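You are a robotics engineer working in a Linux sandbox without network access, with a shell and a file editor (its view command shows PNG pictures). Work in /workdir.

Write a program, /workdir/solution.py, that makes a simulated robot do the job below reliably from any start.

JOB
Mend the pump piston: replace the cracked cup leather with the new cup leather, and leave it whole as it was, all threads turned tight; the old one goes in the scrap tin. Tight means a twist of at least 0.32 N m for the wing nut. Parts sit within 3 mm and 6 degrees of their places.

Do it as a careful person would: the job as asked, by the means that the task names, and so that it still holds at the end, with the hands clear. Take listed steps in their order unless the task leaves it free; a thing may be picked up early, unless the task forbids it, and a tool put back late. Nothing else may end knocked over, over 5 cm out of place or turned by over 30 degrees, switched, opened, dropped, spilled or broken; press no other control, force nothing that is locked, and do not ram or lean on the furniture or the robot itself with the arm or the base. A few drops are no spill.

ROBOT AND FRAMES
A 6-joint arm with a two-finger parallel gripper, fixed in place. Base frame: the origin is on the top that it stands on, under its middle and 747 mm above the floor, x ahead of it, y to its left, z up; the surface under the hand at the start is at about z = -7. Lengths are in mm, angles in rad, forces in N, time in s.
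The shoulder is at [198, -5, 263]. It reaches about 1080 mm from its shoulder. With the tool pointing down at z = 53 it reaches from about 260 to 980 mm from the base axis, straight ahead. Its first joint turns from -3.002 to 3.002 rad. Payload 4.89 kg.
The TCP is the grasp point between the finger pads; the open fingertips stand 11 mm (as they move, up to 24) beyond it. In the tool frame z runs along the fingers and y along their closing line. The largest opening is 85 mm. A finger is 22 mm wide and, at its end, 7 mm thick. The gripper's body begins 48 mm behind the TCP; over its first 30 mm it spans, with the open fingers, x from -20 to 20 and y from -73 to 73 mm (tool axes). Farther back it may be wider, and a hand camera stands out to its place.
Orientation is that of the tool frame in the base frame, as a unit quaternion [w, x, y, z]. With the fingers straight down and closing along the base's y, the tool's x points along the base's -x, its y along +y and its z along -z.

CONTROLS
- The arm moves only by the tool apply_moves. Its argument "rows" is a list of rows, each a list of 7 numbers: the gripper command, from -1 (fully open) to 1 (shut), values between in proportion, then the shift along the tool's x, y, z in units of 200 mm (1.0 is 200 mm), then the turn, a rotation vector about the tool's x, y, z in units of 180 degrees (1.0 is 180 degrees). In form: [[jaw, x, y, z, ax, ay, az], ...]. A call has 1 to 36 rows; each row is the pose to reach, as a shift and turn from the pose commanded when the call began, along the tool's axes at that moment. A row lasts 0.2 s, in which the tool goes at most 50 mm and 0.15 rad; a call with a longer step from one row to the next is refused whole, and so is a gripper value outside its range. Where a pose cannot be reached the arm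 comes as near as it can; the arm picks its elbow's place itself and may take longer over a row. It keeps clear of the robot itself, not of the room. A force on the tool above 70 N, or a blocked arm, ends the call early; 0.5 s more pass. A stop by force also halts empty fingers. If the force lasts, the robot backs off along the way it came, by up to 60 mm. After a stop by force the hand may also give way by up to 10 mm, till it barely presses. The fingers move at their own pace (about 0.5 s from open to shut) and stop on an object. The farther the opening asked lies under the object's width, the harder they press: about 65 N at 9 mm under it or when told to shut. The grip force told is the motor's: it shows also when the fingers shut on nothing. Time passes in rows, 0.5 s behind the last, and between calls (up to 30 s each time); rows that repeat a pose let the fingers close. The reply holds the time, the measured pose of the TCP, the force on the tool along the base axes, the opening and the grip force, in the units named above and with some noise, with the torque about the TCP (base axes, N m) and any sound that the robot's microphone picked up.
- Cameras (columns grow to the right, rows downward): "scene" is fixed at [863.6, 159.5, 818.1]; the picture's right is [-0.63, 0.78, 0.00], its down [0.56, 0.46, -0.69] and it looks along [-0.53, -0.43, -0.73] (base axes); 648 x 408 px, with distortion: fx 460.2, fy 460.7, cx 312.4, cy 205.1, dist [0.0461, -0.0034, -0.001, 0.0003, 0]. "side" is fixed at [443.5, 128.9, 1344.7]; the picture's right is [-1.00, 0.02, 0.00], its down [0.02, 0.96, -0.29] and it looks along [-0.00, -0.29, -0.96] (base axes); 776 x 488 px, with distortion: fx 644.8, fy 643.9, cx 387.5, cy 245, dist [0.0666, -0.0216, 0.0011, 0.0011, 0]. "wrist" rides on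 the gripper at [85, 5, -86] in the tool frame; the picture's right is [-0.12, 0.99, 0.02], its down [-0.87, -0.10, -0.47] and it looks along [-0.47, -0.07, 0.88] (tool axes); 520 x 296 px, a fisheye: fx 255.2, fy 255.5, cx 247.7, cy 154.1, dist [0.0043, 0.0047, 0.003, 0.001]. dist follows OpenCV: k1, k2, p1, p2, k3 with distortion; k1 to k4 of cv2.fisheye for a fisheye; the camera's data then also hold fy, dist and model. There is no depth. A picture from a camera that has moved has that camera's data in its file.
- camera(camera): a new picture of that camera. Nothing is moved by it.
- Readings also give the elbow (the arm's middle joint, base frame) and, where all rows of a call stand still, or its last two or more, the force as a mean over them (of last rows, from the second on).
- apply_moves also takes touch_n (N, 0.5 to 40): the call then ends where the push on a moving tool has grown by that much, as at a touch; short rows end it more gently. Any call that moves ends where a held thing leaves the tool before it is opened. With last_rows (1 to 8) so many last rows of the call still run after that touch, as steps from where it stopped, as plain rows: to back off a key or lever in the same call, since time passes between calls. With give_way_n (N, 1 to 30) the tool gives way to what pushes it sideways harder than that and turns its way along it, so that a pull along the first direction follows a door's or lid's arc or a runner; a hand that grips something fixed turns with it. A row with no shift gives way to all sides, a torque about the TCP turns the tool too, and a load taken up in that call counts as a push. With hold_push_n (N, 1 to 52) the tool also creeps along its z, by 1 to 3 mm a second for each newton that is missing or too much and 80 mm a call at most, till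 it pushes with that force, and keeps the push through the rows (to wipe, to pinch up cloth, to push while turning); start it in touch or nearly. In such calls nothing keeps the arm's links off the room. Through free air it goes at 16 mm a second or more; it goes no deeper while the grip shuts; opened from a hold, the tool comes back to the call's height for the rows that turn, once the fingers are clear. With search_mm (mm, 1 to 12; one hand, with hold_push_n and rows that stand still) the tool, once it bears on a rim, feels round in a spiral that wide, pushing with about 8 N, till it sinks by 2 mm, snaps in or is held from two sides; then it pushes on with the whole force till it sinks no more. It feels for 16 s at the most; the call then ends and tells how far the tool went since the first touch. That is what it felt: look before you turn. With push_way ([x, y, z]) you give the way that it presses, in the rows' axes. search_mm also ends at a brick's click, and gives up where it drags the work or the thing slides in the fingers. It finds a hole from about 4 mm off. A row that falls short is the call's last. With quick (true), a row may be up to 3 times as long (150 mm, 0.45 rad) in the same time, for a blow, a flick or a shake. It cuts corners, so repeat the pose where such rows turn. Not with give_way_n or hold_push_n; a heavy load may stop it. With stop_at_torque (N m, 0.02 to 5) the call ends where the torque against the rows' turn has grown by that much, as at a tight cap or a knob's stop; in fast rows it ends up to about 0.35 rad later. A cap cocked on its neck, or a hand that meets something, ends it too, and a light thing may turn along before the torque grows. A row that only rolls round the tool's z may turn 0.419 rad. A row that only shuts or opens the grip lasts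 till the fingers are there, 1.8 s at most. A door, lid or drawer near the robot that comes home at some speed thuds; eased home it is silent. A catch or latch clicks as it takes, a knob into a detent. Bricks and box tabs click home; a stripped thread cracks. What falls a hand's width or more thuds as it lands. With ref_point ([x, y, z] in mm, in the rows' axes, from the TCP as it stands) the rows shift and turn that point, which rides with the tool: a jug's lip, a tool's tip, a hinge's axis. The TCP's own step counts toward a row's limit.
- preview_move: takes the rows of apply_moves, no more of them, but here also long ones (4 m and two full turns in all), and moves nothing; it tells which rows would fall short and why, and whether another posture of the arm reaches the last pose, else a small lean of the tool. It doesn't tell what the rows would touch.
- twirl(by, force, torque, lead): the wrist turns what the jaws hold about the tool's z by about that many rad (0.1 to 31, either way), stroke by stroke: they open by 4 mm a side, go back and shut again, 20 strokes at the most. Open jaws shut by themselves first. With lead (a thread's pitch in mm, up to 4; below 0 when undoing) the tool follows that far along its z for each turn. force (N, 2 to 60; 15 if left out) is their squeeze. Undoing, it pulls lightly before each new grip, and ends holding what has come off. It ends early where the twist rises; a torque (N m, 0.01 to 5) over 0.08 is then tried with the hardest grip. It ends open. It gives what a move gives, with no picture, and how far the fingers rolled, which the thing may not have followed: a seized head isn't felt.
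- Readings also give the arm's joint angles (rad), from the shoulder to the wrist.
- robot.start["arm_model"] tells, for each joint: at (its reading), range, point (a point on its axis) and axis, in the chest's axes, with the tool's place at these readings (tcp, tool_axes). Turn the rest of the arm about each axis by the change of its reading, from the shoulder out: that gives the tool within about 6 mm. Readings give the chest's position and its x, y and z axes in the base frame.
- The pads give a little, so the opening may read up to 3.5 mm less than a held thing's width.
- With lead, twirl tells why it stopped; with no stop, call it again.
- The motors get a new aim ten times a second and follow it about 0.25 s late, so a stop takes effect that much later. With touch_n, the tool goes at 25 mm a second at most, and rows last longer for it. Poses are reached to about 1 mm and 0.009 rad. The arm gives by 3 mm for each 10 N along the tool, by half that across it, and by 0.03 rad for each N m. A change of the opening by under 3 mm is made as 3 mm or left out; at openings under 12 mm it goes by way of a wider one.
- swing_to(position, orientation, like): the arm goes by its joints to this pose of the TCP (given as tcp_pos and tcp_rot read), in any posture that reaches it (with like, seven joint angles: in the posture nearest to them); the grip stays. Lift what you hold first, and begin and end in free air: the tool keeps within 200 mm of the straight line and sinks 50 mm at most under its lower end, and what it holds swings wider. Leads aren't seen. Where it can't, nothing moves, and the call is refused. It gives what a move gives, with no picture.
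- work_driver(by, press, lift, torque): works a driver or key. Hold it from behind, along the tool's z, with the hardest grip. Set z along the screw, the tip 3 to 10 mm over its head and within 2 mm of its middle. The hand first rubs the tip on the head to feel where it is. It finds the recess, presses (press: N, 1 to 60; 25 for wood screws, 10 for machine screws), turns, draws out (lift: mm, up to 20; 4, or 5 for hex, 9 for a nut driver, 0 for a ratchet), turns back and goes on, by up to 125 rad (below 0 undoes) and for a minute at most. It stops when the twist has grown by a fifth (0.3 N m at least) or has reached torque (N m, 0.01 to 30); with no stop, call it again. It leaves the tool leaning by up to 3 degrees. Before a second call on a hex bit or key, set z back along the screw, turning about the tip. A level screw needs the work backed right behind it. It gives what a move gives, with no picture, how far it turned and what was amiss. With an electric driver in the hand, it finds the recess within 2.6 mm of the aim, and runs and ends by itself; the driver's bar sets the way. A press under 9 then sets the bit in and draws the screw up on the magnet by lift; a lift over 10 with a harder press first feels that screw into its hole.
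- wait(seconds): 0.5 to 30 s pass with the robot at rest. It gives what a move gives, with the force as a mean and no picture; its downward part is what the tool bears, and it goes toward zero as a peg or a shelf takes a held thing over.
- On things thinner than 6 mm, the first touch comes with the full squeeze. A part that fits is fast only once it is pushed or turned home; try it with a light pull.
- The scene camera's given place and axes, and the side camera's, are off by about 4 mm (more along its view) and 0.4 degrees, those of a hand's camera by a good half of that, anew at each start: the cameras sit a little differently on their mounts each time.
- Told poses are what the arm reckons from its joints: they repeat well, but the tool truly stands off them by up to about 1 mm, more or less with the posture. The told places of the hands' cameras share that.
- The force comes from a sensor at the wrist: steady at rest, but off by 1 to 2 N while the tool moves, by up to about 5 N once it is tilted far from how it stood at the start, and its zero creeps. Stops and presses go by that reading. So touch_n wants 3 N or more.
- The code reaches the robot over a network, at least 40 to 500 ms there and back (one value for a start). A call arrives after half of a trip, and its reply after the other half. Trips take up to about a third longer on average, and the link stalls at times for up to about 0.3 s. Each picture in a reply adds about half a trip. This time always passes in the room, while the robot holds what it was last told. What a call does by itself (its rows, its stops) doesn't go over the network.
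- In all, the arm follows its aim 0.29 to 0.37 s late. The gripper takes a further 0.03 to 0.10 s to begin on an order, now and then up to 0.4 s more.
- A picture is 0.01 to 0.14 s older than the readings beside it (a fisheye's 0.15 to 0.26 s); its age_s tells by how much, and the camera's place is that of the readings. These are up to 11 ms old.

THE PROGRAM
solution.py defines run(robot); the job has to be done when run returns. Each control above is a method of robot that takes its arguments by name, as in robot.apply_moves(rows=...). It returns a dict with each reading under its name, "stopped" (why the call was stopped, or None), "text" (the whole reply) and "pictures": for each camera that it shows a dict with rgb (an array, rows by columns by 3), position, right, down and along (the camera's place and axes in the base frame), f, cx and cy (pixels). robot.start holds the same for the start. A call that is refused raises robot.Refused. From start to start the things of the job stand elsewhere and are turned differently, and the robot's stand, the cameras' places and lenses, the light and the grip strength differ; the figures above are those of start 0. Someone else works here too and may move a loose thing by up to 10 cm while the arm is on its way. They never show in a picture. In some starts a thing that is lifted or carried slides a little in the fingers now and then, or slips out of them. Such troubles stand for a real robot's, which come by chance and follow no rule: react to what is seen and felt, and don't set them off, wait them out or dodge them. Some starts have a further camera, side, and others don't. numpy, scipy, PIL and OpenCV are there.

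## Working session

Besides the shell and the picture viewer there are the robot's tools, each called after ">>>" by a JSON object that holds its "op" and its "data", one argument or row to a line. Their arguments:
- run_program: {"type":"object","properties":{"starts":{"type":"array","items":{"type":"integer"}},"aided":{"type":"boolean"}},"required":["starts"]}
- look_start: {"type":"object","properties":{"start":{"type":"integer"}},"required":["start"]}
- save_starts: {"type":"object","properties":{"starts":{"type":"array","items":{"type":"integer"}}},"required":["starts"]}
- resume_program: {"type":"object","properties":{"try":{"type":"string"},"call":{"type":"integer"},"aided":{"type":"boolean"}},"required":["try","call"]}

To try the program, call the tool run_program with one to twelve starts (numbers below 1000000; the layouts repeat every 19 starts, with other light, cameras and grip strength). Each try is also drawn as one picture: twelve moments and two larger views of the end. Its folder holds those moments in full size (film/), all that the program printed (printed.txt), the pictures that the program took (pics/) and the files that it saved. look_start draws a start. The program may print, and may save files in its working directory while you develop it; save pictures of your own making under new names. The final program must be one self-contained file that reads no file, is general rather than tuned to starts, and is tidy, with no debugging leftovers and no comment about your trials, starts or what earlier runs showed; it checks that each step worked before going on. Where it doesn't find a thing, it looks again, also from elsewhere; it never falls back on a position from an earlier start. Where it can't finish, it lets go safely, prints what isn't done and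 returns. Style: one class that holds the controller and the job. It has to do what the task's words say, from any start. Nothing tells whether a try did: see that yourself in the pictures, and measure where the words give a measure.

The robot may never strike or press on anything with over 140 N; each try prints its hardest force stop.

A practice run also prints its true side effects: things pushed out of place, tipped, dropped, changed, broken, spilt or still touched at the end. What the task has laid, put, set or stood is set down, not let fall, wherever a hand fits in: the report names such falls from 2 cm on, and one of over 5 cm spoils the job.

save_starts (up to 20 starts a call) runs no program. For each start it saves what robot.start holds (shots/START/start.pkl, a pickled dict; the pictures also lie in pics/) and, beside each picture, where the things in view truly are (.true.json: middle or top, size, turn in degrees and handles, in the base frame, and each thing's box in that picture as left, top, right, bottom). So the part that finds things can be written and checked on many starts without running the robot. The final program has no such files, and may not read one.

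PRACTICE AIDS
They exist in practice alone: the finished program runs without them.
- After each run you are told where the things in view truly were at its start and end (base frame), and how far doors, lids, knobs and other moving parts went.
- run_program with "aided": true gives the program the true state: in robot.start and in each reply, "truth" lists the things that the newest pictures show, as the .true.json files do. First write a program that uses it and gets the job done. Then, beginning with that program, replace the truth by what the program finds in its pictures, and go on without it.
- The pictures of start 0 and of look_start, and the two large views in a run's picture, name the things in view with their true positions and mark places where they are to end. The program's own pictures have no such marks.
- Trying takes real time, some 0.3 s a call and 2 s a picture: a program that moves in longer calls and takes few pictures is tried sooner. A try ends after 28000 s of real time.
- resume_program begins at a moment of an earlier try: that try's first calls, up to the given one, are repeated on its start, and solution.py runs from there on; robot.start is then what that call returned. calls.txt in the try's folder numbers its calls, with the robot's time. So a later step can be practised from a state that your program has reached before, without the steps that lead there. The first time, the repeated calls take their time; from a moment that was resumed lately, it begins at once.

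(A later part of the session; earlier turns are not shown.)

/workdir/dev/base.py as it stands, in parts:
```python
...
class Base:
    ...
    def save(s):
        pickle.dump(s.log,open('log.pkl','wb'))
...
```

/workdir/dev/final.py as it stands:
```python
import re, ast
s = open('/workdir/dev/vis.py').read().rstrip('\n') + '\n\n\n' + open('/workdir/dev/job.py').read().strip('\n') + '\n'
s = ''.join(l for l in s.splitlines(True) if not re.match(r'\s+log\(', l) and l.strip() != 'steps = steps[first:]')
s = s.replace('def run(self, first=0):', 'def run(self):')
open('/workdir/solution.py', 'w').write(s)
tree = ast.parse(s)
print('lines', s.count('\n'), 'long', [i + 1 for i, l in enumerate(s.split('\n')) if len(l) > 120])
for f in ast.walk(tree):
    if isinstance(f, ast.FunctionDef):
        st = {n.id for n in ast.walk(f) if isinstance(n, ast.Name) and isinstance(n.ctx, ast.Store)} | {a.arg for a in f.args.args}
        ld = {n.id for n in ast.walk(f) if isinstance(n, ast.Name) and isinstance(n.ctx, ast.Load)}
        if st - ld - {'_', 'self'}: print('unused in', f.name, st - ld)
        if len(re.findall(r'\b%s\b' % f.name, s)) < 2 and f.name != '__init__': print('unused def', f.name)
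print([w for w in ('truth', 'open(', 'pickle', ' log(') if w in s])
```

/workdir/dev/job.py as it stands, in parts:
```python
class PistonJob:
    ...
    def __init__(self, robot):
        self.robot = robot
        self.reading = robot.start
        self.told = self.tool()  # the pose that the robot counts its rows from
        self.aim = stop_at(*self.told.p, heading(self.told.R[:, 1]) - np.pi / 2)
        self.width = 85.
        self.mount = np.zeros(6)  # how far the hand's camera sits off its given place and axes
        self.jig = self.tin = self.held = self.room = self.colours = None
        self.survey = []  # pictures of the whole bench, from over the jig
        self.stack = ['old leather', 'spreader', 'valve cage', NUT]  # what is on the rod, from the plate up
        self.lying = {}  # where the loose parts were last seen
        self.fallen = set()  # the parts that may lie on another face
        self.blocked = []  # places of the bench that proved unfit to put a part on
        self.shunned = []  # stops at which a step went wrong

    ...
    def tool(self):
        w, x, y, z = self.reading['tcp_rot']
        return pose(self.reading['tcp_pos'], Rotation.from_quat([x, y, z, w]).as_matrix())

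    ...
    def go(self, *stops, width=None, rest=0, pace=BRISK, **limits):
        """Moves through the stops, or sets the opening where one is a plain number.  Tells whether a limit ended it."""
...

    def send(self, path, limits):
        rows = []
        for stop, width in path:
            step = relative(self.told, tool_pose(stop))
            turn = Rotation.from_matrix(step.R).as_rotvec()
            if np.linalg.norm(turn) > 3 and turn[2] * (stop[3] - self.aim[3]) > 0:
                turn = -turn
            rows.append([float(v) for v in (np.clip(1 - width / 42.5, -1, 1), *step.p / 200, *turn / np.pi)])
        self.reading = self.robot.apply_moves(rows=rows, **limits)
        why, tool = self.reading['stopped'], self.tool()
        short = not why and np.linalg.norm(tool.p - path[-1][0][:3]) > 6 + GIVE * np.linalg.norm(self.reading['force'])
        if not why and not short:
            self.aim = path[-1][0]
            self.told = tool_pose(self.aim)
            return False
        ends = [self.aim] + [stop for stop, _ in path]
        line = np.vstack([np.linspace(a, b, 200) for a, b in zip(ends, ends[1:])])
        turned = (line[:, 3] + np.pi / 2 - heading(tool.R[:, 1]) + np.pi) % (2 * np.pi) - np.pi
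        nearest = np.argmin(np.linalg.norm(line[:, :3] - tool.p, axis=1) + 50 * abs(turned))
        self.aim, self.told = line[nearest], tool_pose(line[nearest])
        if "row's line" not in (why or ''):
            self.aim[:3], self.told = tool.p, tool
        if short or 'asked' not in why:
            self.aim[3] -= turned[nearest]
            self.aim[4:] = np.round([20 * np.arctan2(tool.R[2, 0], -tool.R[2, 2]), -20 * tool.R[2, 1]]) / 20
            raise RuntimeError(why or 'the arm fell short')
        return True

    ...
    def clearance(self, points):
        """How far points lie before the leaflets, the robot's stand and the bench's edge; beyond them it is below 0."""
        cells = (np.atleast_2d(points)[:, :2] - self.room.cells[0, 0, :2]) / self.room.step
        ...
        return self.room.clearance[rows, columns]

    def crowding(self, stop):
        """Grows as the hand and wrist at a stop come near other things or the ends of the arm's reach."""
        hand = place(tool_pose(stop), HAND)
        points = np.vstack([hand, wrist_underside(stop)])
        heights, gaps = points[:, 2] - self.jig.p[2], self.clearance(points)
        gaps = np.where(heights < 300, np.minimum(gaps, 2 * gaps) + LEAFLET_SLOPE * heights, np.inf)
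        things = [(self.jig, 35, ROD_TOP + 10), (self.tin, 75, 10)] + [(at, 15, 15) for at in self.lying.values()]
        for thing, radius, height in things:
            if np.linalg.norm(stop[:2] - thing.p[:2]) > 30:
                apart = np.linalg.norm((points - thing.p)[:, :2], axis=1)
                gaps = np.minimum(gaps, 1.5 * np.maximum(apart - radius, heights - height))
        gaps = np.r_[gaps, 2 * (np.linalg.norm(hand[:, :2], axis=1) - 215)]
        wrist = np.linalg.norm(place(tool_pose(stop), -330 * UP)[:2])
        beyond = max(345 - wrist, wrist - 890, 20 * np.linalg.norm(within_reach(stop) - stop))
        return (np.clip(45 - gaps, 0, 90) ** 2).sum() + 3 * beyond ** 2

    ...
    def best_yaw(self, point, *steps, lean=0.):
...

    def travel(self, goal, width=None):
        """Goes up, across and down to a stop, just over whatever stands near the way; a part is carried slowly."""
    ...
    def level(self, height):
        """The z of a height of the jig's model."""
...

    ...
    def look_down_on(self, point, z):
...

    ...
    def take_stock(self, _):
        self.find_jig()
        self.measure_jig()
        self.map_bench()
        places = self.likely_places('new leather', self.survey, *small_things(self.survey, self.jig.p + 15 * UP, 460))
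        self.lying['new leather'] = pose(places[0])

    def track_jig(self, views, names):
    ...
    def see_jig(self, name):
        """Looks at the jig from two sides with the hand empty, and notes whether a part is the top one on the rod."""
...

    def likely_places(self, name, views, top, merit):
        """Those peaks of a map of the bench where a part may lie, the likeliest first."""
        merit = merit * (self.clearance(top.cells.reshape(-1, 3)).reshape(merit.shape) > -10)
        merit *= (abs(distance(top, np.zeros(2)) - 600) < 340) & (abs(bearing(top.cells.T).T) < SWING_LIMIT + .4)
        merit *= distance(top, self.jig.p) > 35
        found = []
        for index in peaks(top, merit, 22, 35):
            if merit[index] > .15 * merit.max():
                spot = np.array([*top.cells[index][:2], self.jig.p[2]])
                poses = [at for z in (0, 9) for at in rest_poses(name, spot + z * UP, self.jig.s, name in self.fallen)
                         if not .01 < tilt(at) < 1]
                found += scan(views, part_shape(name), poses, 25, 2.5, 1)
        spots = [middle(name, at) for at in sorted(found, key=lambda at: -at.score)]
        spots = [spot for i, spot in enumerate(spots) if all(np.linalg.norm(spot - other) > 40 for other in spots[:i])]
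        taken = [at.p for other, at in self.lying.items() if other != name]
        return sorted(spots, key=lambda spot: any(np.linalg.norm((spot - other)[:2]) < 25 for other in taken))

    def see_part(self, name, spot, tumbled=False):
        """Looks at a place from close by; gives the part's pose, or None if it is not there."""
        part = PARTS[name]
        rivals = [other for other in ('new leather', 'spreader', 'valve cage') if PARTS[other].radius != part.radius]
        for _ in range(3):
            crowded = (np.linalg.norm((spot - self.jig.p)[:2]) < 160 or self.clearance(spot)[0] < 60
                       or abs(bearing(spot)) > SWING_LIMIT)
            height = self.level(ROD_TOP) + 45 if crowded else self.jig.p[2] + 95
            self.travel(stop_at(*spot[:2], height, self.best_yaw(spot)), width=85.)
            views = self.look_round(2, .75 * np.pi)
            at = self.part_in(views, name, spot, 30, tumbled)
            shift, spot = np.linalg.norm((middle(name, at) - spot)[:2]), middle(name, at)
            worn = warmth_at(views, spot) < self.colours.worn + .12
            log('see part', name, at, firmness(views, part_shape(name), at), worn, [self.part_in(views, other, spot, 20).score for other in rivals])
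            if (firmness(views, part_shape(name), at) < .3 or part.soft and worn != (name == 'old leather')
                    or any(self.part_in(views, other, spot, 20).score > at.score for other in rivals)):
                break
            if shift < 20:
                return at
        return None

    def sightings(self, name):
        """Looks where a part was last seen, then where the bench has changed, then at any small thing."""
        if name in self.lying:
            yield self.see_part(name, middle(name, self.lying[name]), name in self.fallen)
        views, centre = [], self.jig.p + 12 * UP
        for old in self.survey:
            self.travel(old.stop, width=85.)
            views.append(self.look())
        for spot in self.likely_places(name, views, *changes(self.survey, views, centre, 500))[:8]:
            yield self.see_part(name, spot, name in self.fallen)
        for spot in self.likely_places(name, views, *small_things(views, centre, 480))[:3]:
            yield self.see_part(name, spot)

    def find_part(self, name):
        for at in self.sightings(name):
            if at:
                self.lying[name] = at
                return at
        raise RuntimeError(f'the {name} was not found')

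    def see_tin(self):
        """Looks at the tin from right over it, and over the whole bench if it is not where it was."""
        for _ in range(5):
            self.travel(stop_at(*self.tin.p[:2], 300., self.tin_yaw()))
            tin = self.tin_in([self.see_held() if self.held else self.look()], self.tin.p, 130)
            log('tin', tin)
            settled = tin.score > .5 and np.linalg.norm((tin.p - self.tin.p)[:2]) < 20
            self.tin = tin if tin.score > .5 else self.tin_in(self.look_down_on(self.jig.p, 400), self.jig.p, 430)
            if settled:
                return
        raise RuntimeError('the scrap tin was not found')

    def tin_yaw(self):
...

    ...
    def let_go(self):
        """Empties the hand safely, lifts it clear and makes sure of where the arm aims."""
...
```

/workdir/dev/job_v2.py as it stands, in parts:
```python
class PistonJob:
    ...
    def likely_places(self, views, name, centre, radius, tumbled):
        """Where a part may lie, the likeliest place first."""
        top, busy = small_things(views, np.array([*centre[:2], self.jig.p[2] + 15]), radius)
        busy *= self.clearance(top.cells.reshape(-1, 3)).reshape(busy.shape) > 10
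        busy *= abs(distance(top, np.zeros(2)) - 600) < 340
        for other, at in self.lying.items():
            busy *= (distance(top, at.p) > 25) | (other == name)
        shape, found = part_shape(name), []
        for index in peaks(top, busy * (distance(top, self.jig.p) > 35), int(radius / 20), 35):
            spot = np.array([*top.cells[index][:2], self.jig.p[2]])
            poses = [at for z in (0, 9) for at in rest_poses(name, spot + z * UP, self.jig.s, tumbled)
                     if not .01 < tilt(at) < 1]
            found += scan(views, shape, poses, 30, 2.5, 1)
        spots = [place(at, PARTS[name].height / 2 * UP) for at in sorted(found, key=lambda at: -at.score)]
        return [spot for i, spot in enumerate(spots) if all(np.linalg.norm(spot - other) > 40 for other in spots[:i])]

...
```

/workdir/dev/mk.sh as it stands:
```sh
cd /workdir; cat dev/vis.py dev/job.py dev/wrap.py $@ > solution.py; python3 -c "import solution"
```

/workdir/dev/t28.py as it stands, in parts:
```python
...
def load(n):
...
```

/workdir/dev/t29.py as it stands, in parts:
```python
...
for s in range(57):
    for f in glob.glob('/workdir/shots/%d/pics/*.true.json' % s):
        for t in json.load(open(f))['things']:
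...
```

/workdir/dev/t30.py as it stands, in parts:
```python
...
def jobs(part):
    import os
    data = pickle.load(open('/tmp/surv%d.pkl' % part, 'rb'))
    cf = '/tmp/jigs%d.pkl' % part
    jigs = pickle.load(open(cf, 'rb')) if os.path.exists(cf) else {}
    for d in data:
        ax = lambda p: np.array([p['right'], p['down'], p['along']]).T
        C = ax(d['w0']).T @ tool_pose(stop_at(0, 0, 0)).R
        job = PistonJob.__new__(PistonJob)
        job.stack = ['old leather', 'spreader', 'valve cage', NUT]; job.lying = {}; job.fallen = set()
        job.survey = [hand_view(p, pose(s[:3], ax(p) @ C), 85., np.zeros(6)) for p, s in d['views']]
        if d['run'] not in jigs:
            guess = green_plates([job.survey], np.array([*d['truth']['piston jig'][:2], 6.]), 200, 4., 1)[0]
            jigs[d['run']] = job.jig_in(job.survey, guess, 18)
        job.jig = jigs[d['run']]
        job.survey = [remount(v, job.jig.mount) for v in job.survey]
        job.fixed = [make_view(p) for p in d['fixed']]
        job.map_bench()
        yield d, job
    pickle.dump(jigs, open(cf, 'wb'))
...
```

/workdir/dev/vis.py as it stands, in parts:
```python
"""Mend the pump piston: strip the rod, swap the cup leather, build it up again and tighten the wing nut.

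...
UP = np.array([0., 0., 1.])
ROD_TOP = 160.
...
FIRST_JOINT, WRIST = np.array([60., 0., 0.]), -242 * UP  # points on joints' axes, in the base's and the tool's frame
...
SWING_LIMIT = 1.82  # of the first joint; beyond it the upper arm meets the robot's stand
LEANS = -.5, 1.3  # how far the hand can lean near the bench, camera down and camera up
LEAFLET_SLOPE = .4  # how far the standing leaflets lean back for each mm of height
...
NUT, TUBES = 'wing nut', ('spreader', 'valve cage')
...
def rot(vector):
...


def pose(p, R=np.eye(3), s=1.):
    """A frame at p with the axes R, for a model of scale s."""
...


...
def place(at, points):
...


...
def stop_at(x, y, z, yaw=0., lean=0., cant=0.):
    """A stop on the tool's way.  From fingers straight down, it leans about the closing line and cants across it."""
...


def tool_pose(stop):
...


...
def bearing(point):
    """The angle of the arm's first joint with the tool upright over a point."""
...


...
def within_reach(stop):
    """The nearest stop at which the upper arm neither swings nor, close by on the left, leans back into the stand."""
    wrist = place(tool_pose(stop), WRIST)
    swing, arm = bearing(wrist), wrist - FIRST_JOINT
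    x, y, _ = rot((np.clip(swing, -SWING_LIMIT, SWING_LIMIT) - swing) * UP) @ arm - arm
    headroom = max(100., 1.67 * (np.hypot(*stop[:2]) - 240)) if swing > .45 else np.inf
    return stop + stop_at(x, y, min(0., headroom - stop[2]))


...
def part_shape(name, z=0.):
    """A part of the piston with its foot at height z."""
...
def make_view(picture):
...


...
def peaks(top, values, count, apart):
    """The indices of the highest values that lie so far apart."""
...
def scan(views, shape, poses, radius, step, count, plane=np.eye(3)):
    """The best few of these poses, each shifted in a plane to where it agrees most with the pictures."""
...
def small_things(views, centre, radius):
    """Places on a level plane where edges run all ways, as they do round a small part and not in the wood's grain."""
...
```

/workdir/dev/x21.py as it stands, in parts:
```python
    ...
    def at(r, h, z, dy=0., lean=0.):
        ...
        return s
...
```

```bash
cd /workdir && cp dev/job.py dev/job_v9.py && cp dev/vis.py dev/vis_v9.py && python3 - <<'E'
import json, glob, numpy as np
truth = {}
for s in range(57):
    for f in glob.glob('/workdir/shots/%d/pics/*.true.json' % s):
        for t in json.load(open(f))['things']:
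            if 'centre' in t: truth.setdefault(s % 19, {}).setdefault(t['name'], t['centre'])
for n in ('piston jig', 'cup leather', 'scrap tin'):
    print(n, sorted((round(float(np.hypot(t[n][0] - 60, t[n][1]))), k) for k, t in truth.items() if n in t)[:6])
print(sorted(round(float(np.hypot(*(np.array(t['cup leather']) - t['piston jig'])[:2]))) for t in truth.values()))

def sub(path, old, new):
    s = open(path).read(); assert s.count(old) == 1, (old, s.count(old)); open(path, 'w').write(s.replace(old, new))
V, J = 'dev/vis.py', 'dev/job.py'
sub(V, '''    """The nearest stop at which the upper arm neither swings nor, close by on the left, leans back into the stand."""
    wrist = place(tool_pose(stop), WRIST)
    swing, arm = bearing(wrist), wrist - FIRST_JOINT
    x, y, _ = rot((np.clip(swing, -SWING_LIMIT, SWING_LIMIT) - swing) * UP) @ arm - arm
    headroom = max(100., 1.67 * (np.hypot(*stop[:2]) - 240)) if swing > .45 else np.inf
    return stop + stop_at(x, y, min(0., headroom - stop[2]))
''', '''    """The nearest stop at which the arm neither folds into itself nor swings or leans back into its stand."""
    wrist = place(tool_pose(stop), WRIST) - FIRST_JOINT
    arm = wrist * max(1., FOLD_LIMIT / np.hypot(*wrist[:2]))
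    swing = bearing(FIRST_JOINT + arm)
    x, y, _ = stop[:3] + rot((np.clip(swing, -SWING_LIMIT, SWING_LIMIT) - swing) * UP) @ arm - wrist
    headroom = max(100., 1.67 * (np.hypot(x, y) - 240)) if swing > .45 else np.inf
    return stop_at(x, y, min(stop[2], headroom), *stop[3:])
''')
sub(V, '''LEANS = -.5, 1.3''', '''FOLD_LIMIT = 288.  # how near the wrist can come to the first joint's axis
LEANS = -.5, 1.3''')
sub(J, "beyond = max(345 - wrist, wrist - 890,", "beyond = max(wrist - 890,")
sub(J, '''            raise RuntimeError(why or 'the arm fell short')
''', '''            if short:
                self.go(*ends[nearest // 200::-1], width=path[nearest // 200][1])
            raise RuntimeError(why or 'the arm fell short')
''')
sub(J, '''    def send(self, path, limits):
''', '''    def send(self, path, limits):
        """Runs a path in one call and keeps track of where it ended; an arm that falls short goes back as it came."""
''')
sub(J, '''        self.survey = []  # pictures''', '''        self.fixed = [make_view(picture) for name, picture in robot.start['pictures'].items() if name != 'wrist']
        self.survey = []  # pictures''')
sub(J, '''        places = self.likely_places('new leather', self.survey, *small_things(self.survey, self.jig.p + 15 * UP, 460))
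        self.lying['new leather'] = pose(places[0])
''', '''        top, merit = small_things(self.survey, self.jig.p + 15 * UP, 460)
        for spot in self.likely_places('new leather', self.survey, top, merit, self.fixed)[:1]:
            self.lying['new leather'] = pose(spot)
''')
sub(J, '''    def likely_places(self, name, views, top, merit):
        """Those peaks of a map of the bench where a part may lie, the likeliest first."""
''', '''    def likely_places(self, name, views, top, merit, far_views=()):
        """Those peaks of a map of the bench where a part may lie, the likeliest first."""
''')
sub(J, '''        found = []
        for index in peaks(top, merit, 22, 35):''', '''        shape, found = part_shape(name), []
        for index in peaks(top, merit, 22, 35):''')
sub(J, '''                found += scan(views, part_shape(name), poses, 25, 2.5, 1)
''', '''                at = scan(views, shape, poses, 25, 2.5, 1)[0]
                at.score += max((scan([view], shape, [at], 10, 2.5, 1)[0].score for view in far_views), default=0.)
                found.append(at)
''')
sub(J, '''            crowded = (np.linalg.norm((spot - self.jig.p)[:2]) < 160 or self.clearance(spot)[0] < 60
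                       or abs(bearing(spot)) > SWING_LIMIT)
            height = self.level(ROD_TOP) + 45 if crowded else self.jig.p[2] + 95
            self.travel(stop_at(*spot[:2], height, self.best_yaw(spot)), width=85.)
''', '''            stop = stop_at(*spot[:2], self.jig.p[2] + 95, self.best_yaw(spot))
            if (np.linalg.norm((spot - self.jig.p)[:2]) < 160 or self.clearance(spot)[0] < 60
                    or np.linalg.norm(within_reach(stop) - stop) > 15):
                stop[2] = self.level(ROD_TOP) + 45
            self.travel(stop, width=85.)
''')
sub(J, '''        """Looks where a part was last seen, then where the bench has changed, then at any small thing."""''',
 '''        """Looks where a part was last seen, where the bench has changed, at any small thing, and from all round."""''')
sub(J, '''            yield self.see_part(name, spot)

''', '''            yield self.see_part(name, spot)
        for angle in np.arange(6) * np.pi / 3:
            point = centre + rot(angle * UP) @ [270., 0, 0]
            if self.clearance(point)[0] > 20 and np.hypot(*point[:2]) < 850:
                views = self.look_down_on(point, 300.)
                for spot in self.likely_places(name, views, *small_things(views, point, 280))[:2]:
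                    yield self.see_part(name, spot, name in self.fallen)

''')
E
cat > dev/x22.py <<'E'

def _dev(job):
    job.take_stock(None)
    print('first place', job.lying['new leather'].p.round())
    job.travel(stop_at(*job.tin.p[:2], 300., job.tin_yaw()))
    for spot in ((21, 253), (250, -15), (150, -250), (561, 166)):
        try:
            print(spot, job.see_part('new leather', np.array([*spot, 0.])), job.tool().p.round())
        except RuntimeError as e:
            print(spot, 'TROUBLE', e, job.tool().p.round())
    # the last stage of the search alone
    real = job.see_part
    def spy(name, spot, tumbled=False):
        print('  would look at', spot.round(), 'from', job.tool().p.round())
    job.see_part = spy
    list(job.sightings('new leather'))
    job.see_part = real
    # an unmapped limit: is the way back found?
    global FOLD_LIMIT
    FOLD_LIMIT = 100.
    job.travel(stop_at(*job.tin.p[:2], 300., job.tin_yaw()))
    try:
        job.see_part('new leather', np.array([21, 253, 0.]))
    except RuntimeError as e:
        print('TROUBLE', e, job.tool().p.round())
    job.let_go(); job.see_jig(NUT); print('back', job.tool().p.round())
E
sh dev/mk.sh dev/x22.py
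```

```text
piston jig [(403, 1), (448, 11), (461, 16), (484, 7), (488, 12), (491, 9)]
cup leather [(296, 1), (319, 3), (325, 11), (326, 12), (333, 10), (351, 5)]
scrap tin [(304, 15), (306, 2), (320, 9), (326, 4), (332, 6), (337, 18)]
[154, 176, 180, 181, 189, 196, 198, 204, 208, 216, 218, 226, 249, 253, 259, 279, 305, 326, 330]
```

>>> {"op": "run_program", "data": {
  "starts": [1046],
  "aided": true
}}

```text
start 1046: the program ran to its end; ended at 252 s after 110 calls; force stops 0; side effects: none; picture: runs/091_start1046/film.png
truly, at the start (base frame, mm): piston jig middle [414.0, -192.0, 68.0], turned -69.0 degrees; piston plate middle [414.0, -192.0, 71.0], turned -69.0 degrees; cup leather middle [329.0, 123.0, 8.0], turned 133.0 degrees; brass spreader middle [414.0, -192.0, 93.0], turned -69.0 degrees; valve cage middle [414.0, -192.0, 120.0], turned -69.0 degrees; wing nut middle [414.0, -192.0, 147.0], turned -69.0 degrees; cracked cup leather middle [414.0, -192.0, 84.0], turned -69.0 degrees; scrap tin top [643.0, -302.0, -5.0], turned -70.0 degrees
truly, at the end (base frame, mm): piston jig middle [414.0, -192.0, 68.0], turned -69.0 degrees; piston plate middle [414.0, -192.0, 71.0], turned -69.0 degrees; cup leather middle [329.0, 123.0, 8.0], turned 133.0 degrees; brass spreader middle [414.0, -192.0, 93.0], turned -69.0 degrees; valve cage middle [414.0, -192.0, 120.0], turned -69.0 degrees; wing nut middle [414.0, -192.0, 147.0], turned -69.0 degrees; cracked cup leather middle [414.0, -192.0, 84.0], turned -69.0 degrees; scrap tin top [643.0, -302.0, -5.0], turned -70.0 degrees; scrap tin middle [643.0, -302.0, 6.0], turned -70.0 degrees; spares board middle [333.0, 86.0, -4.0], turned -41.0 degrees
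first place [329. 131.  -2.]
(21, 253) None [ 16. 285.  99.]
(250, -15) None [348. -23. 189.]
(150, -250) None [ 158. -271.  189.]
(561, 166) None [561. 166. 188.]
  would look at [329. 131.   6.] from [561. 166. 188.]
  would look at [329. 131.  -2.] from [ 408. -198.  400.]
  would look at [934. 199.  -2.] from [ 408. -198.  400.]
  would look at [ 24. 259.   7.] from [ 408. -198.  400.]
  would look at [881. 294.   7.] from [ 408. -198.  400.]
  would look at [854. 259.   7.] from [ 408. -198.  400.]
  would look at [ 41. 299.  -2.] from [ 408. -198.  400.]
  would look at [929. 121.   7.] from [ 408. -198.  400.]
  would look at [794. 216.   7.] from [ 408. -198.  400.]
  would look at [331. 124.   7.] from [ 408. -198.  400.]
  would look at [ 16. 269.  -2.] from [ 408. -198.  400.]
  would look at [ 601. -271.    7.] from [ 408. -198.  400.]
  would look at [929.  71.   7.] from [ 684. -191.  300.]
  would look at [ 429. -136.   -2.] from [ 684. -191.  300.]
  would look at [329. 125.   7.] from [549.  43. 300.]
  would look at [ 419. -138.   -2.] from [549.  43. 300.]
  would look at [329. 122.   7.] from [343.  54. 300.]
  would look at [546. 185.   7.] from [343.  54. 300.]
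  would look at [246. 101.   7.] from [ 175. -264.  300.]
  would look at [ 409. -249.   -2.] from [ 175. -264.  300.]
  would look at [ 409. -245.   -2.] from [ 280. -426.  301.]
  would look at [ 574. -300.   -2.] from [ 280. -426.  301.]
  would look at [ 751. -163.   -2.] from [ 549. -426.  300.]
  would look at [ 449. -150.    7.] from [ 549. -426.  300.]
TROUBLE the arm fell short [ 644. -300.  299.]
back [ 414. -191.  198.]
```

```bash
cd /workdir && python3 dev/final.py; for d in runs/*; do [ -f $d/trace.txt ] && grep -oh "scrap tin \[[-0-9 ]*\]" $d/trace.txt | uniq | awk -v d=$(basename $d) '{gsub(/[\[\]]/,""); if (NR>1 && ($3-x)^2+($4-y)^2>400) print d, "tin", x, y, "->", $3, $4, int(sqrt((x-60)^2+y^2)), int(sqrt(($3-60)^2+$4^2)); x=$3; y=$4}'; done; for d in runs/*; do [ -f $d/trace.txt ] && grep -oh "piston jig \[[-0-9 ]*\]" $d/trace.txt | uniq | awk -v d=$(basename $d) '{gsub(/[\[\]]/,""); if (NR>1 && ($3-x)^2+($4-y)^2>900) print d, "jig", x, y, "->", $3, $4, int(sqrt((x-60)^2+y^2)), int(sqrt(($3-60)^2+$4^2)); x=$3; y=$4}'; done; python3 - <<'E'
import json, glob, re, numpy as np
truth = {}
for s in range(57):
    for f in glob.glob('/workdir/shots/%d/pics/*.true.json' % s):
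        for t in json.load(open(f))['things']:
            if 'centre' in t: truth.setdefault(s % 19, {}).setdefault(t['name'], t['centre'])
for f in sorted(glob.glob('/workdir/runs/*/trace.txt')):
    s = int(re.search(r'start(\d+)', f).group(1)); m = re.search(r'grip new leather.*\| new leather \[(-?\d+) (-?\d+)\]', open(f).read())
    if m:
        p = np.array(m.groups(), float); T = np.array(truth[s % 19]['cup leather'][:2])
        if np.linalg.norm(p - T) > 15: print(f.split('/')[3], 'leather', T, p, round(np.hypot(T[0] - 60, T[1])), round(np.hypot(p[0] - 60, p[1])))
E
```

```text
lines 1460 long []
[]
072_start141 leather [ 49. 715.] [ 31. 726.] 715 727
```

```bash
cd /workdir && python3 - <<'E'
import json, glob, re, numpy as np
truth = {}
for s in range(57):
    for f in glob.glob('/workdir/shots/%d/pics/*.true.json' % s):
        for t in json.load(open(f))['things']:
            if 'centre' in t: truth.setdefault(s % 19, {}).setdefault(t['name'], t['centre'])
for f in sorted(glob.glob('/workdir/runs/*/trace.txt')):
    s = int(re.search(r'start(\d+)', f).group(1))
    for n in ('piston jig', 'scrap tin'):
        m = re.search(n + r' \[(-?\d+) (-?\d+)\]', open(f).read())
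        if m:
            p = np.array(m.groups(), float); T = np.array(truth[s % 19][n][:2])
            if np.linalg.norm(p - T) > 15: print(f.split('/')[3], n, T, p, round(np.hypot(T[0] - 60, T[1])), round(np.hypot(p[0] - 60, p[1])))
print(truth[1053 % 19]['piston jig'])
for f in sorted(glob.glob('/workdir/runs/085_start1053/pics/*wrist.json'))[:20]:
    print(f[-14:-11], json.load(open(f))['position'], end='; ')
E
sed -n 1,40p runs/085_start1053/calls.txt | tr '\n' ';' | sed 's/apply_moves/m/g'
```

```text
1 2.8 s m;2 6.3 s m;3 6.5 s camera;4 8.7 s m;5 8.9 s camera;6 11.2 s m;7 11.4 s camera;8 13.6 s m;9 13.8 s camera;10 17.5 s m;11 17.7 s camera;12 20.0 s m;13 20.2 s camera;14 22.4 s m;15 22.7 s camera;16 24.9 s m;17 25.1 s camera;18 34.5 s m;19 34.7 s camera;20 37.7 s m;21 37.9 s camera;22 42.4 s m;23 46.8 s m;24 48.1 s m;25 49.8 s m;26 52.3 s m;27 54.0 s m;28 55.5 s m;29 57.2 s m;30 58.7 s m;31 62.0 s m;32 63.5 s m;33 66.5 s m;34 68.0 s m;35 68.2 s camera;36 71.2 s m;37 71.4 s camera;38 74.9 s m;39 77.2 s m;40 78.5 s m;Traceback (most recent call last):
  File "<stdin>", line 12, in <module>
KeyError: 'scrap tin'
```

View /workdir/runs/085_start1053/film.png

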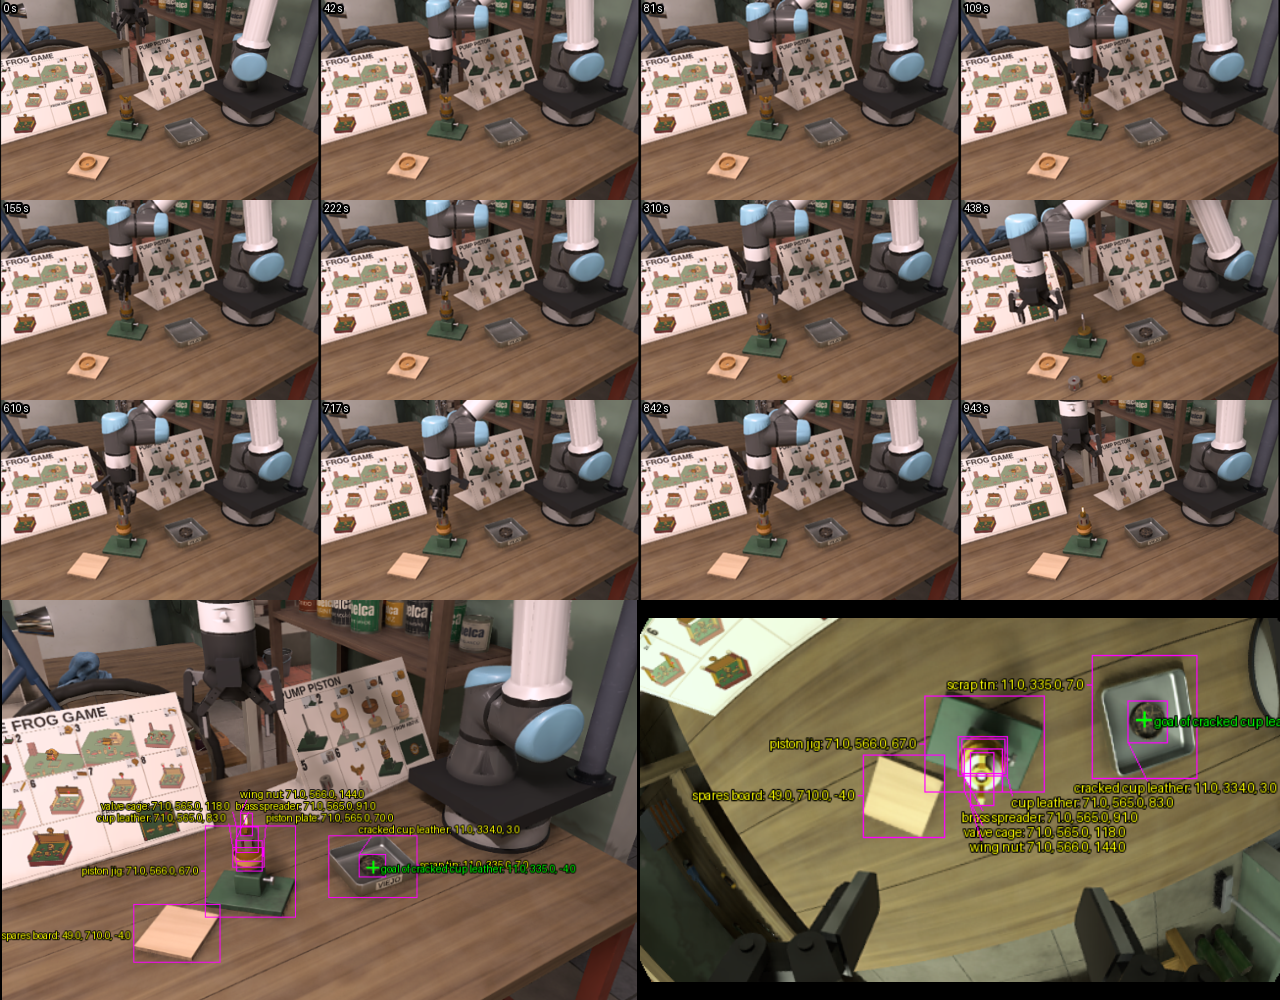

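```bash
cd /workdir && python3 - <<'E'
import json, glob, numpy as np
from PIL import Image, ImageDraw
ts = [float(l.split()[1]) for l in open('/workdir/runs/085_start1053/calls.txt') if 'camera' in l]
fs = sorted(glob.glob('/workdir/runs/085_start1053/pics/*wrist.png'))[1:]
print(len(ts), len(fs))
sel = [(t, f) for t, f in zip(ts, fs) if 60 < t < 330]
ims = []
for t, f in sel:
    print(t, json.load(open(f[:-4] + '.json'))['position'])
    im = Image.open(f).convert('RGB').resize((390, 222)); ImageDraw.Draw(im).text((5, 5), '%.0f s' % t, fill=(255, 255, 0)); ims.append(np.array(im))
ims = ims[1:7]; ims += [ims[0] * 0] * (6 - len(ims))
Image.fromarray(np.vstack([np.hstack(ims[:3]), np.hstack(ims[3:])])).save('my/j1053.png')
E
```

```text
66 66
68.2 [96.0, 460.0, 279.3]
71.4 [214.7, 570.2, 279.1]
208.6 [203.1, 450.3, 279.9]
211.9 [106.3, 580.0, 279.3]
215.4 [79.7, 547.5, 279.3]
218.6 [229.2, 483.3, 279.4]
247.8 [169.1, 434.5, 277.2]
251.0 [142.8, 594.3, 277.6]
257.6 [-2.6, 593.9, 279.4]
260.9 [149.5, 537.5, 277.0]
264.4 [124.2, 503.3, 277.0]
267.6 [21.1, 628.2, 279.3]
293.4 [-45.8, 528.4, 149.0]
306.6 [132.2, 510.6, 276.4]
309.8 [13.1, 621.1, 277.9]
```

View /workdir/my/j1053.png

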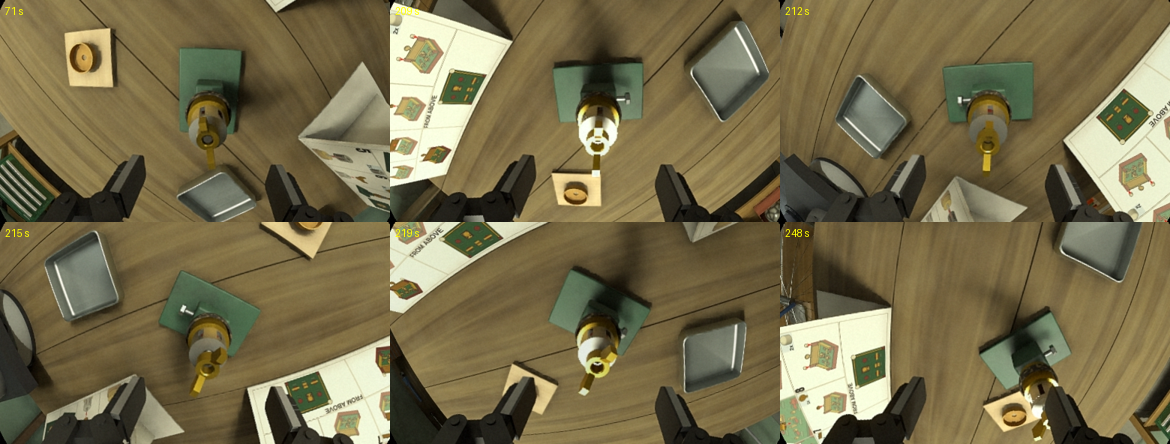

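```bash
cd /workdir && python3 dev/final.py && cp solution.py dev/final_v5.py && diff dev/final_v4.py solution.py | grep -c '^[<>]'; grep -n "log(" solution.py | grep -v np.log
```

```text
lines 1460 long []
[]
50
```

>>> {"op": "run_program", "data": {
  "starts": [1057,1058,1059,1060,1061,1062,1063,1064,1065,1066]
}}

```text
start 1057: the program ran to its end; ended at 843 s after 352 calls; force stops 0; side effects: none; picture: runs/092_start1057/film.png
truly, at the start (base frame, mm): piston jig middle [253.0, -448.0, 78.0], turned -59.0 degrees; piston plate middle [253.0, -448.0, 82.0], turned -59.0 degrees; cup leather middle [319.0, -198.0, 16.0], turned 150.0 degrees; brass spreader middle [253.0, -448.0, 104.0], turned -59.0 degrees; valve cage middle [253.0, -448.0, 131.0], turned -59.0 degrees; wing nut middle [253.0, -448.0, 159.0], turned -59.0 degrees; cracked cup leather middle [253.0, -448.0, 95.0], turned -59.0 degrees; scrap tin top [262.0, -684.0, 4.0], turned -85.0 degrees; pump piston leaflet middle [504.0, -718.0, 129.0], turned -84.0 degrees; scrap tin middle [262.0, -684.0, 15.0], turned -85.0 degrees
truly, at the end (base frame, mm): piston jig middle [253.0, -448.0, 78.0], turned -59.0 degrees; piston plate middle [253.0, -448.0, 82.0], turned -59.0 degrees; cup leather middle [252.0, -448.0, 95.0], turned 153.0 degrees; brass spreader middle [253.0, -448.0, 103.0], turned -90.0 degrees; valve cage middle [253.0, -447.0, 131.0], turned -60.0 degrees; wing nut middle [253.0, -448.0, 159.0], turned 104.0 degrees; cracked cup leather middle [263.0, -680.0, 12.0], turned -101.0 degrees; scrap tin top [263.0, -685.0, 4.0], turned -85.0 degrees; scrap tin middle [263.0, -685.0, 15.0], turned -85.0 degrees; spares board middle [300.0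, -212.0, 4.0], turned -103.0 degrees; pump piston leaflet middle [504.0, -718.0, 129.0], turned -84.0 degrees

start 1058: the program ran to its end; ended at 693 s after 323 calls; force stops 0; side effects: none; picture: runs/092_start1058/film.png
truly, at the start (base frame, mm): piston jig middle [501.0, -296.0, 76.0], turned -134.0 degrees; piston plate middle [501.0, -296.0, 80.0], turned -134.0 degrees; cup leather middle [679.0, -173.0, 15.0], turned 43.0 degrees; brass spreader middle [501.0, -296.0, 101.0], turned -134.0 degrees; valve cage middle [501.0, -296.0, 129.0], turned -134.0 degrees; wing nut middle [501.0, -296.0, 156.0], turned -134.0 degrees; cracked cup leather middle [501.0, -296.0, 93.0], turned -134.0 degrees; scrap tin top [317.0, -227.0, 3.0], turned -141.0 degrees; pump piston leaflet middle [304.0, -592.0, 132.0], turned -172.0 degrees
truly, at the end (base frame, mm): piston jig middle [499.0, -296.0, 76.0], turned -134.0 degrees; piston plate middle [500.0, -297.0, 80.0], turned -135.0 degrees; cup leather middle [500.0, -296.0, 92.0], turned 18.0 degrees; brass spreader middle [500.0, -297.0, 101.0], turned -165.0 degrees; valve cage middle [499.0, -296.0, 128.0], turned -165.0 degrees; wing nut middle [499.0, -296.0, 156.0], turned -118.0 degrees; cracked cup leather middle [317.0, -228.0, 11.0], turned -78.0 degrees; scrap tin top [318.0, -227.0, 3.0], turned -141.0 degrees; scrap tin middle [318.0, -227.0, 15.0], turned -141.0 degrees; spares board middle [688.0, -193.0, 3.0], turned 157.0 degrees; pump piston leaflet middle [304.0, -592.0, 132.0], turned -172.0 degrees

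start 1059: the program ran to its end; ended at 834 s after 382 calls; force stops 0; side effects: none; picture: runs/092_start1059/film.png
truly, at the start (base frame, mm): piston jig middle [431.0, -372.0, 77.0], turned 113.0 degrees; piston plate middle [431.0, -372.0, 80.0], turned 113.0 degrees; cup leather middle [609.0, -338.0, 15.0], turned 92.0 degrees; brass spreader middle [431.0, -372.0, 102.0], turned 113.0 degrees; valve cage middle [431.0, -372.0, 129.0], turned 113.0 degrees; wing nut middle [431.0, -372.0, 156.0], turned 113.0 degrees; cracked cup leather middle [431.0, -372.0, 93.0], turned 113.0 degrees; scrap tin top [169.0, -334.0, 3.0], turned 151.0 degrees
truly, at the end (base frame, mm): piston jig middle [430.0, -371.0, 77.0], turned 113.0 degrees; piston plate middle [430.0, -372.0, 80.0], turned 113.0 degrees; cup leather middle [430.0, -372.0, 93.0], turned 63.0 degrees; brass spreader middle [430.0, -371.0, 101.0], turned 87.0 degrees; valve cage middle [429.0, -372.0, 129.0], turned 114.0 degrees; wing nut middle [430.0, -371.0, 156.0], turned 78.0 degrees; cracked cup leather middle [166.0, -337.0, 11.0], turned 111.0 degrees; scrap tin top [169.0, -334.0, 3.0], turned 151.0 degrees; spares board middle [590.0, -383.0, 3.0], turned -166.0 degrees; pump piston leaflet middle [232.0, -580.0, 126.0], turned 180.0 degrees; scrap tin middle [169.0, -334.0, 15.0], turned 151.0 degrees

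start 1060: the program ran to its end; ended at 749 s after 351 calls; force stops 0; side effects: none; picture: runs/092_start1060/film.png
truly, at the start (base frame, mm): piston jig middle [447.0, -413.0, 75.0], turned 155.0 degrees; piston plate middle [447.0, -413.0, 78.0], turned 155.0 degrees; cup leather middle [673.0, -249.0, 13.0], turned 28.0 degrees; brass spreader middle [447.0, -413.0, 100.0], turned 155.0 degrees; valve cage middle [447.0, -413.0, 127.0], turned 155.0 degrees; wing nut middle [447.0, -413.0, 155.0], turned 155.0 degrees; cracked cup leather middle [447.0, -413.0, 91.0], turned 155.0 degrees; scrap tin top [187.0, -276.0, 0.0], turned 172.0 degrees; spares board middle [684.0, -279.0, 1.0], turned -158.0 degrees; scrap tin middle [187.0, -276.0, 11.0], turned 172.0 degrees
truly, at the end (base frame, mm): piston jig middle [448.0, -410.0, 75.0], turned 151.0 degrees; piston plate middle [448.0, -410.0, 78.0], turned 151.0 degrees; cup leather middle [448.0, -410.0, 91.0], turned -6.0 degrees; brass spreader middle [448.0, -410.0, 100.0], turned 151.0 degrees; valve cage middle [448.0, -410.0, 127.0], turned -179.0 degrees; wing nut middle [448.0, -410.0, 154.0], turned 137.0 degrees; cracked cup leather middle [187.0, -277.0, 8.0], turned 175.0 degrees; scrap tin top [187.0, -276.0, 0.0], turned 172.0 degrees; frog game leaflet middle [690.0, -637.0, 127.0], turned 180.0 degrees; spares board middle [684.0, -279.0, 1.0], turned -158.0 degrees; scrap tin middle [187.0, -276.0, 11.0], turned 172.0 degrees

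start 1061: the program ran to its end; ended at 788 s after 384 calls; force stops 0; side effects: none; picture: runs/092_start1061/film.png
truly, at the start (base frame, mm): piston jig middle [485.0, -176.0, 71.0], turned 179.0 degrees; piston plate middle [485.0, -176.0, 74.0], turned 179.0 degrees; cup leather middle [780.0, -326.0, 8.0], turned 16.0 degrees; brass spreader middle [485.0, -176.0, 96.0], turned 179.0 degrees; valve cage middle [485.0, -176.0, 123.0], turned 179.0 degrees; wing nut middle [485.0, -176.0, 151.0], turned 179.0 degrees; cracked cup leather middle [485.0, -176.0, 87.0], turned 179.0 degrees; scrap tin top [254.0, -306.0, -3.0], turned -175.0 degrees
truly, at the end (base frame, mm): piston jig middle [485.0, -176.0, 71.0], turned 179.0 degrees; piston plate middle [485.0, -176.0, 74.0], turned 179.0 degrees; cup leather middle [485.0, -176.0, 87.0], turned -17.0 degrees; brass spreader middle [485.0, -176.0, 96.0], turned 119.0 degrees; valve cage middle [485.0, -175.0, 123.0], turned 178.0 degrees; wing nut middle [485.0, -176.0, 151.0], turned -133.0 degrees; cracked cup leather middle [253.0, -309.0, 5.0], turned -173.0 degrees; scrap tin top [254.0, -306.0, -3.0], turned -175.0 degrees; scrap tin middle [254.0, -306.0, 8.0], turned -175.0 degrees; spares board middle [733.0, -266.0, -3.0], turned 172.0 degrees

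start 1062: the program ran to its end; ended at 764 s after 366 calls; force stops 0; side effects: none; picture: runs/092_start1062/film.png
truly, at the start (base frame, mm): piston jig middle [533.0, -278.0, 73.0], turned -150.0 degrees; piston plate middle [533.0, -278.0, 76.0], turned -150.0 degrees; cup leather middle [725.0, -230.0, 12.0], turned -89.0 degrees; brass spreader middle [533.0, -278.0, 98.0], turned -150.0 degrees; valve cage middle [533.0, -278.0, 125.0], turned -150.0 degrees; wing nut middle [533.0, -278.0, 152.0], turned -150.0 degrees; cracked cup leather middle [533.0, -278.0, 89.0], turned -150.0 degrees; scrap tin top [320.0, -301.0, -1.0], turned -176.0 degrees; scrap tin middle [320.0, -301.0, 10.0], turned -176.0 degrees; spares board middle [700.0, -167.0, 0.0], turned 158.0 degrees
truly, at the end (base frame, mm): piston jig middle [532.0, -277.0, 73.0], turned -152.0 degrees; piston plate middle [532.0, -276.0, 76.0], turned -151.0 degrees; cup leather middle [532.0, -277.0, 89.0], turned -90.0 degrees; brass spreader middle [531.0, -277.0, 97.0], turned 178.0 degrees; valve cage middle [531.0, -277.0, 124.0], turned -121.0 degrees; wing nut middle [532.0, -277.0, 152.0], turned 124.0 degrees; cracked cup leather middle [321.0, -302.0, 7.0], turned -128.0 degrees; scrap tin top [320.0, -301.0, -1.0], turned -176.0 degrees; spares board middle [700.0, -167.0, 0.0], turned 158.0 degrees; scrap tin middle [320.0, -301.0, 10.0], turned -176.0 degrees

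start 1063: the program ran to its end; ended at 944 s after 407 calls; force stops 0; side effects: none; picture: runs/092_start1063/film.png
truly, at the start (base frame, mm): piston jig middle [196.0, 512.0, 73.0], turned -52.0 degrees; piston plate middle [196.0, 512.0, 76.0], turned -52.0 degrees; cup leather middle [216.0, 665.0, 15.0], turned 179.0 degrees; brass spreader middle [196.0, 512.0, 97.0], turned -52.0 degrees; valve cage middle [196.0, 512.0, 123.0], turned -52.0 degrees; wing nut middle [196.0, 512.0, 150.0], turned -52.0 degrees; cracked cup leather middle [196.0, 512.0, 88.0], turned -52.0 degrees; scrap tin top [261.0, 270.0, 2.0], turned -84.0 degrees; scrap tin middle [261.0, 270.0, 13.0], turned -84.0 degrees
truly, at the end (base frame, mm): piston jig middle [195.0, 512.0, 73.0], turned -52.0 degrees; piston plate middle [195.0, 512.0, 76.0], turned -51.0 degrees; cup leather middle [195.0, 512.0, 88.0], turned 89.0 degrees; brass spreader middle [195.0, 511.0, 97.0], turned -53.0 degrees; valve cage middle [195.0, 512.0, 123.0], turned -23.0 degrees; wing nut middle [195.0, 512.0, 149.0], turned -120.0 degrees; cracked cup leather middle [260.0, 268.0, 10.0], turned 133.0 degrees; scrap tin top [261.0, 270.0, 2.0], turned -84.0 degrees; spares board middle [185.0, 681.0, 3.0], turned -93.0 degrees; scrap tin middle [261.0, 270.0, 13.0], turned -84.0 degrees

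start 1064: the program ran to its end; ended at 933 s after 397 calls; force stops 0; side effects: none; picture: runs/092_start1064/film.png
truly, at the start (base frame, mm): piston jig middle [516.0, -309.0, 70.0], turned 141.0 degrees; piston plate middle [516.0, -309.0, 74.0], turned 141.0 degrees; cup leather middle [686.0, -249.0, 10.0], turned 169.0 degrees; brass spreader middle [516.0, -309.0, 95.0], turned 141.0 degrees; valve cage middle [516.0, -309.0, 122.0], turned 141.0 degrees; wing nut middle [516.0, -309.0, 149.0], turned 141.0 degrees; cracked cup leather middle [516.0, -309.0, 86.0], turned 141.0 degrees; scrap tin top [289.0, -255.0, -3.0], turned 163.0 degrees; scrap tin middle [289.0, -255.0, 8.0], turned 163.0 degrees
truly, at the end (base frame, mm): piston jig middle [515.0, -307.0, 70.0], turned 140.0 degrees; piston plate middle [515.0, -307.0, 74.0], turned 140.0 degrees; cup leather middle [515.0, -307.0, 86.0], turned 138.0 degrees; brass spreader middle [514.0, -307.0, 95.0], turned 100.0 degrees; valve cage middle [515.0, -307.0, 122.0], turned 141.0 degrees; wing nut middle [515.0, -307.0, 149.0], turned 89.0 degrees; cracked cup leather middle [288.0, -256.0, 5.0], turned 131.0 degrees; scrap tin top [289.0, -255.0, -3.0], turned 163.0 degrees; pump piston leaflet middle [324.0, -544.0, 137.0], turned -175.0 degrees; spares board middle [729.0, -259.0, -2.0], turned -150.0 degrees; scrap tin middle [289.0, -255.0, 8.0], turned 163.0 degrees; frog game leaflet middle [803.0, -514.0, 137.0], turned -174.0 degrees

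start 1065: the program ran to its end; ended at 1161 s after 479 calls; force stops 0; side effects: none; picture: runs/092_start1065/film.png
truly, at the start (base frame, mm): piston jig middle [414.0, -192.0, 68.0], turned -69.0 degrees; piston plate middle [414.0, -192.0, 71.0], turned -69.0 degrees; cup leather middle [329.0, 123.0, 8.0], turned 133.0 degrees; brass spreader middle [414.0, -192.0, 93.0], turned -69.0 degrees; valve cage middle [414.0, -192.0, 120.0], turned -69.0 degrees; wing nut middle [414.0, -192.0, 147.0], turned -69.0 degrees; cracked cup leather middle [414.0, -192.0, 84.0], turned -69.0 degrees; scrap tin top [643.0, -302.0, -5.0], turned -70.0 degrees; spares board middle [333.0, 86.0, -4.0], turned -41.0 degrees; frog game leaflet middle [547.0, 302.0, 122.0], turned -48.0 degrees
truly, at the end (base frame, mm): piston jig middle [412.0, -190.0, 68.0], turned -70.0 degrees; piston plate middle [412.0, -191.0, 71.0], turned -70.0 degrees; cup leather middle [412.0, -190.0, 84.0], turned 103.0 degrees; brass spreader middle [412.0, -189.0, 92.0], turned -70.0 degrees; valve cage middle [412.0, -189.0, 119.0], turned -40.0 degrees; wing nut middle [412.0, -190.0, 146.0], turned -55.0 degrees; cracked cup leather middle [645.0, -301.0, 3.0], turned -113.0 degrees; scrap tin top [643.0, -303.0, -5.0], turned -70.0 degrees; scrap tin middle [643.0, -303.0, 6.0], turned -70.0 degrees; spares board middle [333.0, 86.0, -4.0], turned -41.0 degrees
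truly, parts that move: bicycle front wheel turns from 0 (shut) to 360 (open) degrees: 0 at the start, 0 to 0 on the way, 0 at the end

start 1066: the program ran to its end; ended at 902 s after 382 calls; force stops 0; side effects: none; picture: runs/092_start1066/film.png
truly, at the start (base frame, mm): piston jig middle [519.0, -301.0, 75.0], turned -137.0 degrees; piston plate middle [519.0, -301.0, 78.0], turned -137.0 degrees; cup leather middle [667.0, -183.0, 15.0], turned -128.0 degrees; brass spreader middle [519.0, -301.0, 100.0], turned -137.0 degrees; valve cage middle [519.0, -301.0, 127.0], turned -137.0 degrees; wing nut middle [519.0, -301.0, 155.0], turned -137.0 degrees; cracked cup leather middle [519.0, -301.0, 91.0], turned -137.0 degrees; scrap tin top [253.0, -238.0, 2.0], turned -163.0 degrees; scrap tin middle [253.0, -238.0, 13.0], turned -163.0 degrees
truly, at the end (base frame, mm): piston jig middle [519.0, -301.0, 75.0], turned -138.0 degrees; piston plate middle [519.0, -301.0, 78.0], turned -138.0 degrees; cup leather middle [518.0, -301.0, 91.0], turned -160.0 degrees; brass spreader middle [518.0, -301.0, 100.0], turned 132.0 degrees; valve cage middle [519.0, -300.0, 127.0], turned -109.0 degrees; wing nut middle [519.0, -301.0, 154.0], turned 123.0 degrees; cracked cup leather middle [255.0, -242.0, 10.0], turned -92.0 degrees; scrap tin top [253.0, -238.0, 2.0], turned -163.0 degrees; spares board middle [725.0, -172.0, 2.0], turned 176.0 degrees; scrap tin middle [253.0, -238.0, 13.0], turned -163.0 degrees; frog game leaflet middle [796.0, -551.0, 136.0], turned -177.0 degrees; pump piston leaflet middle [251.0, -568.0, 136.0], turned -176.0 degrees
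```

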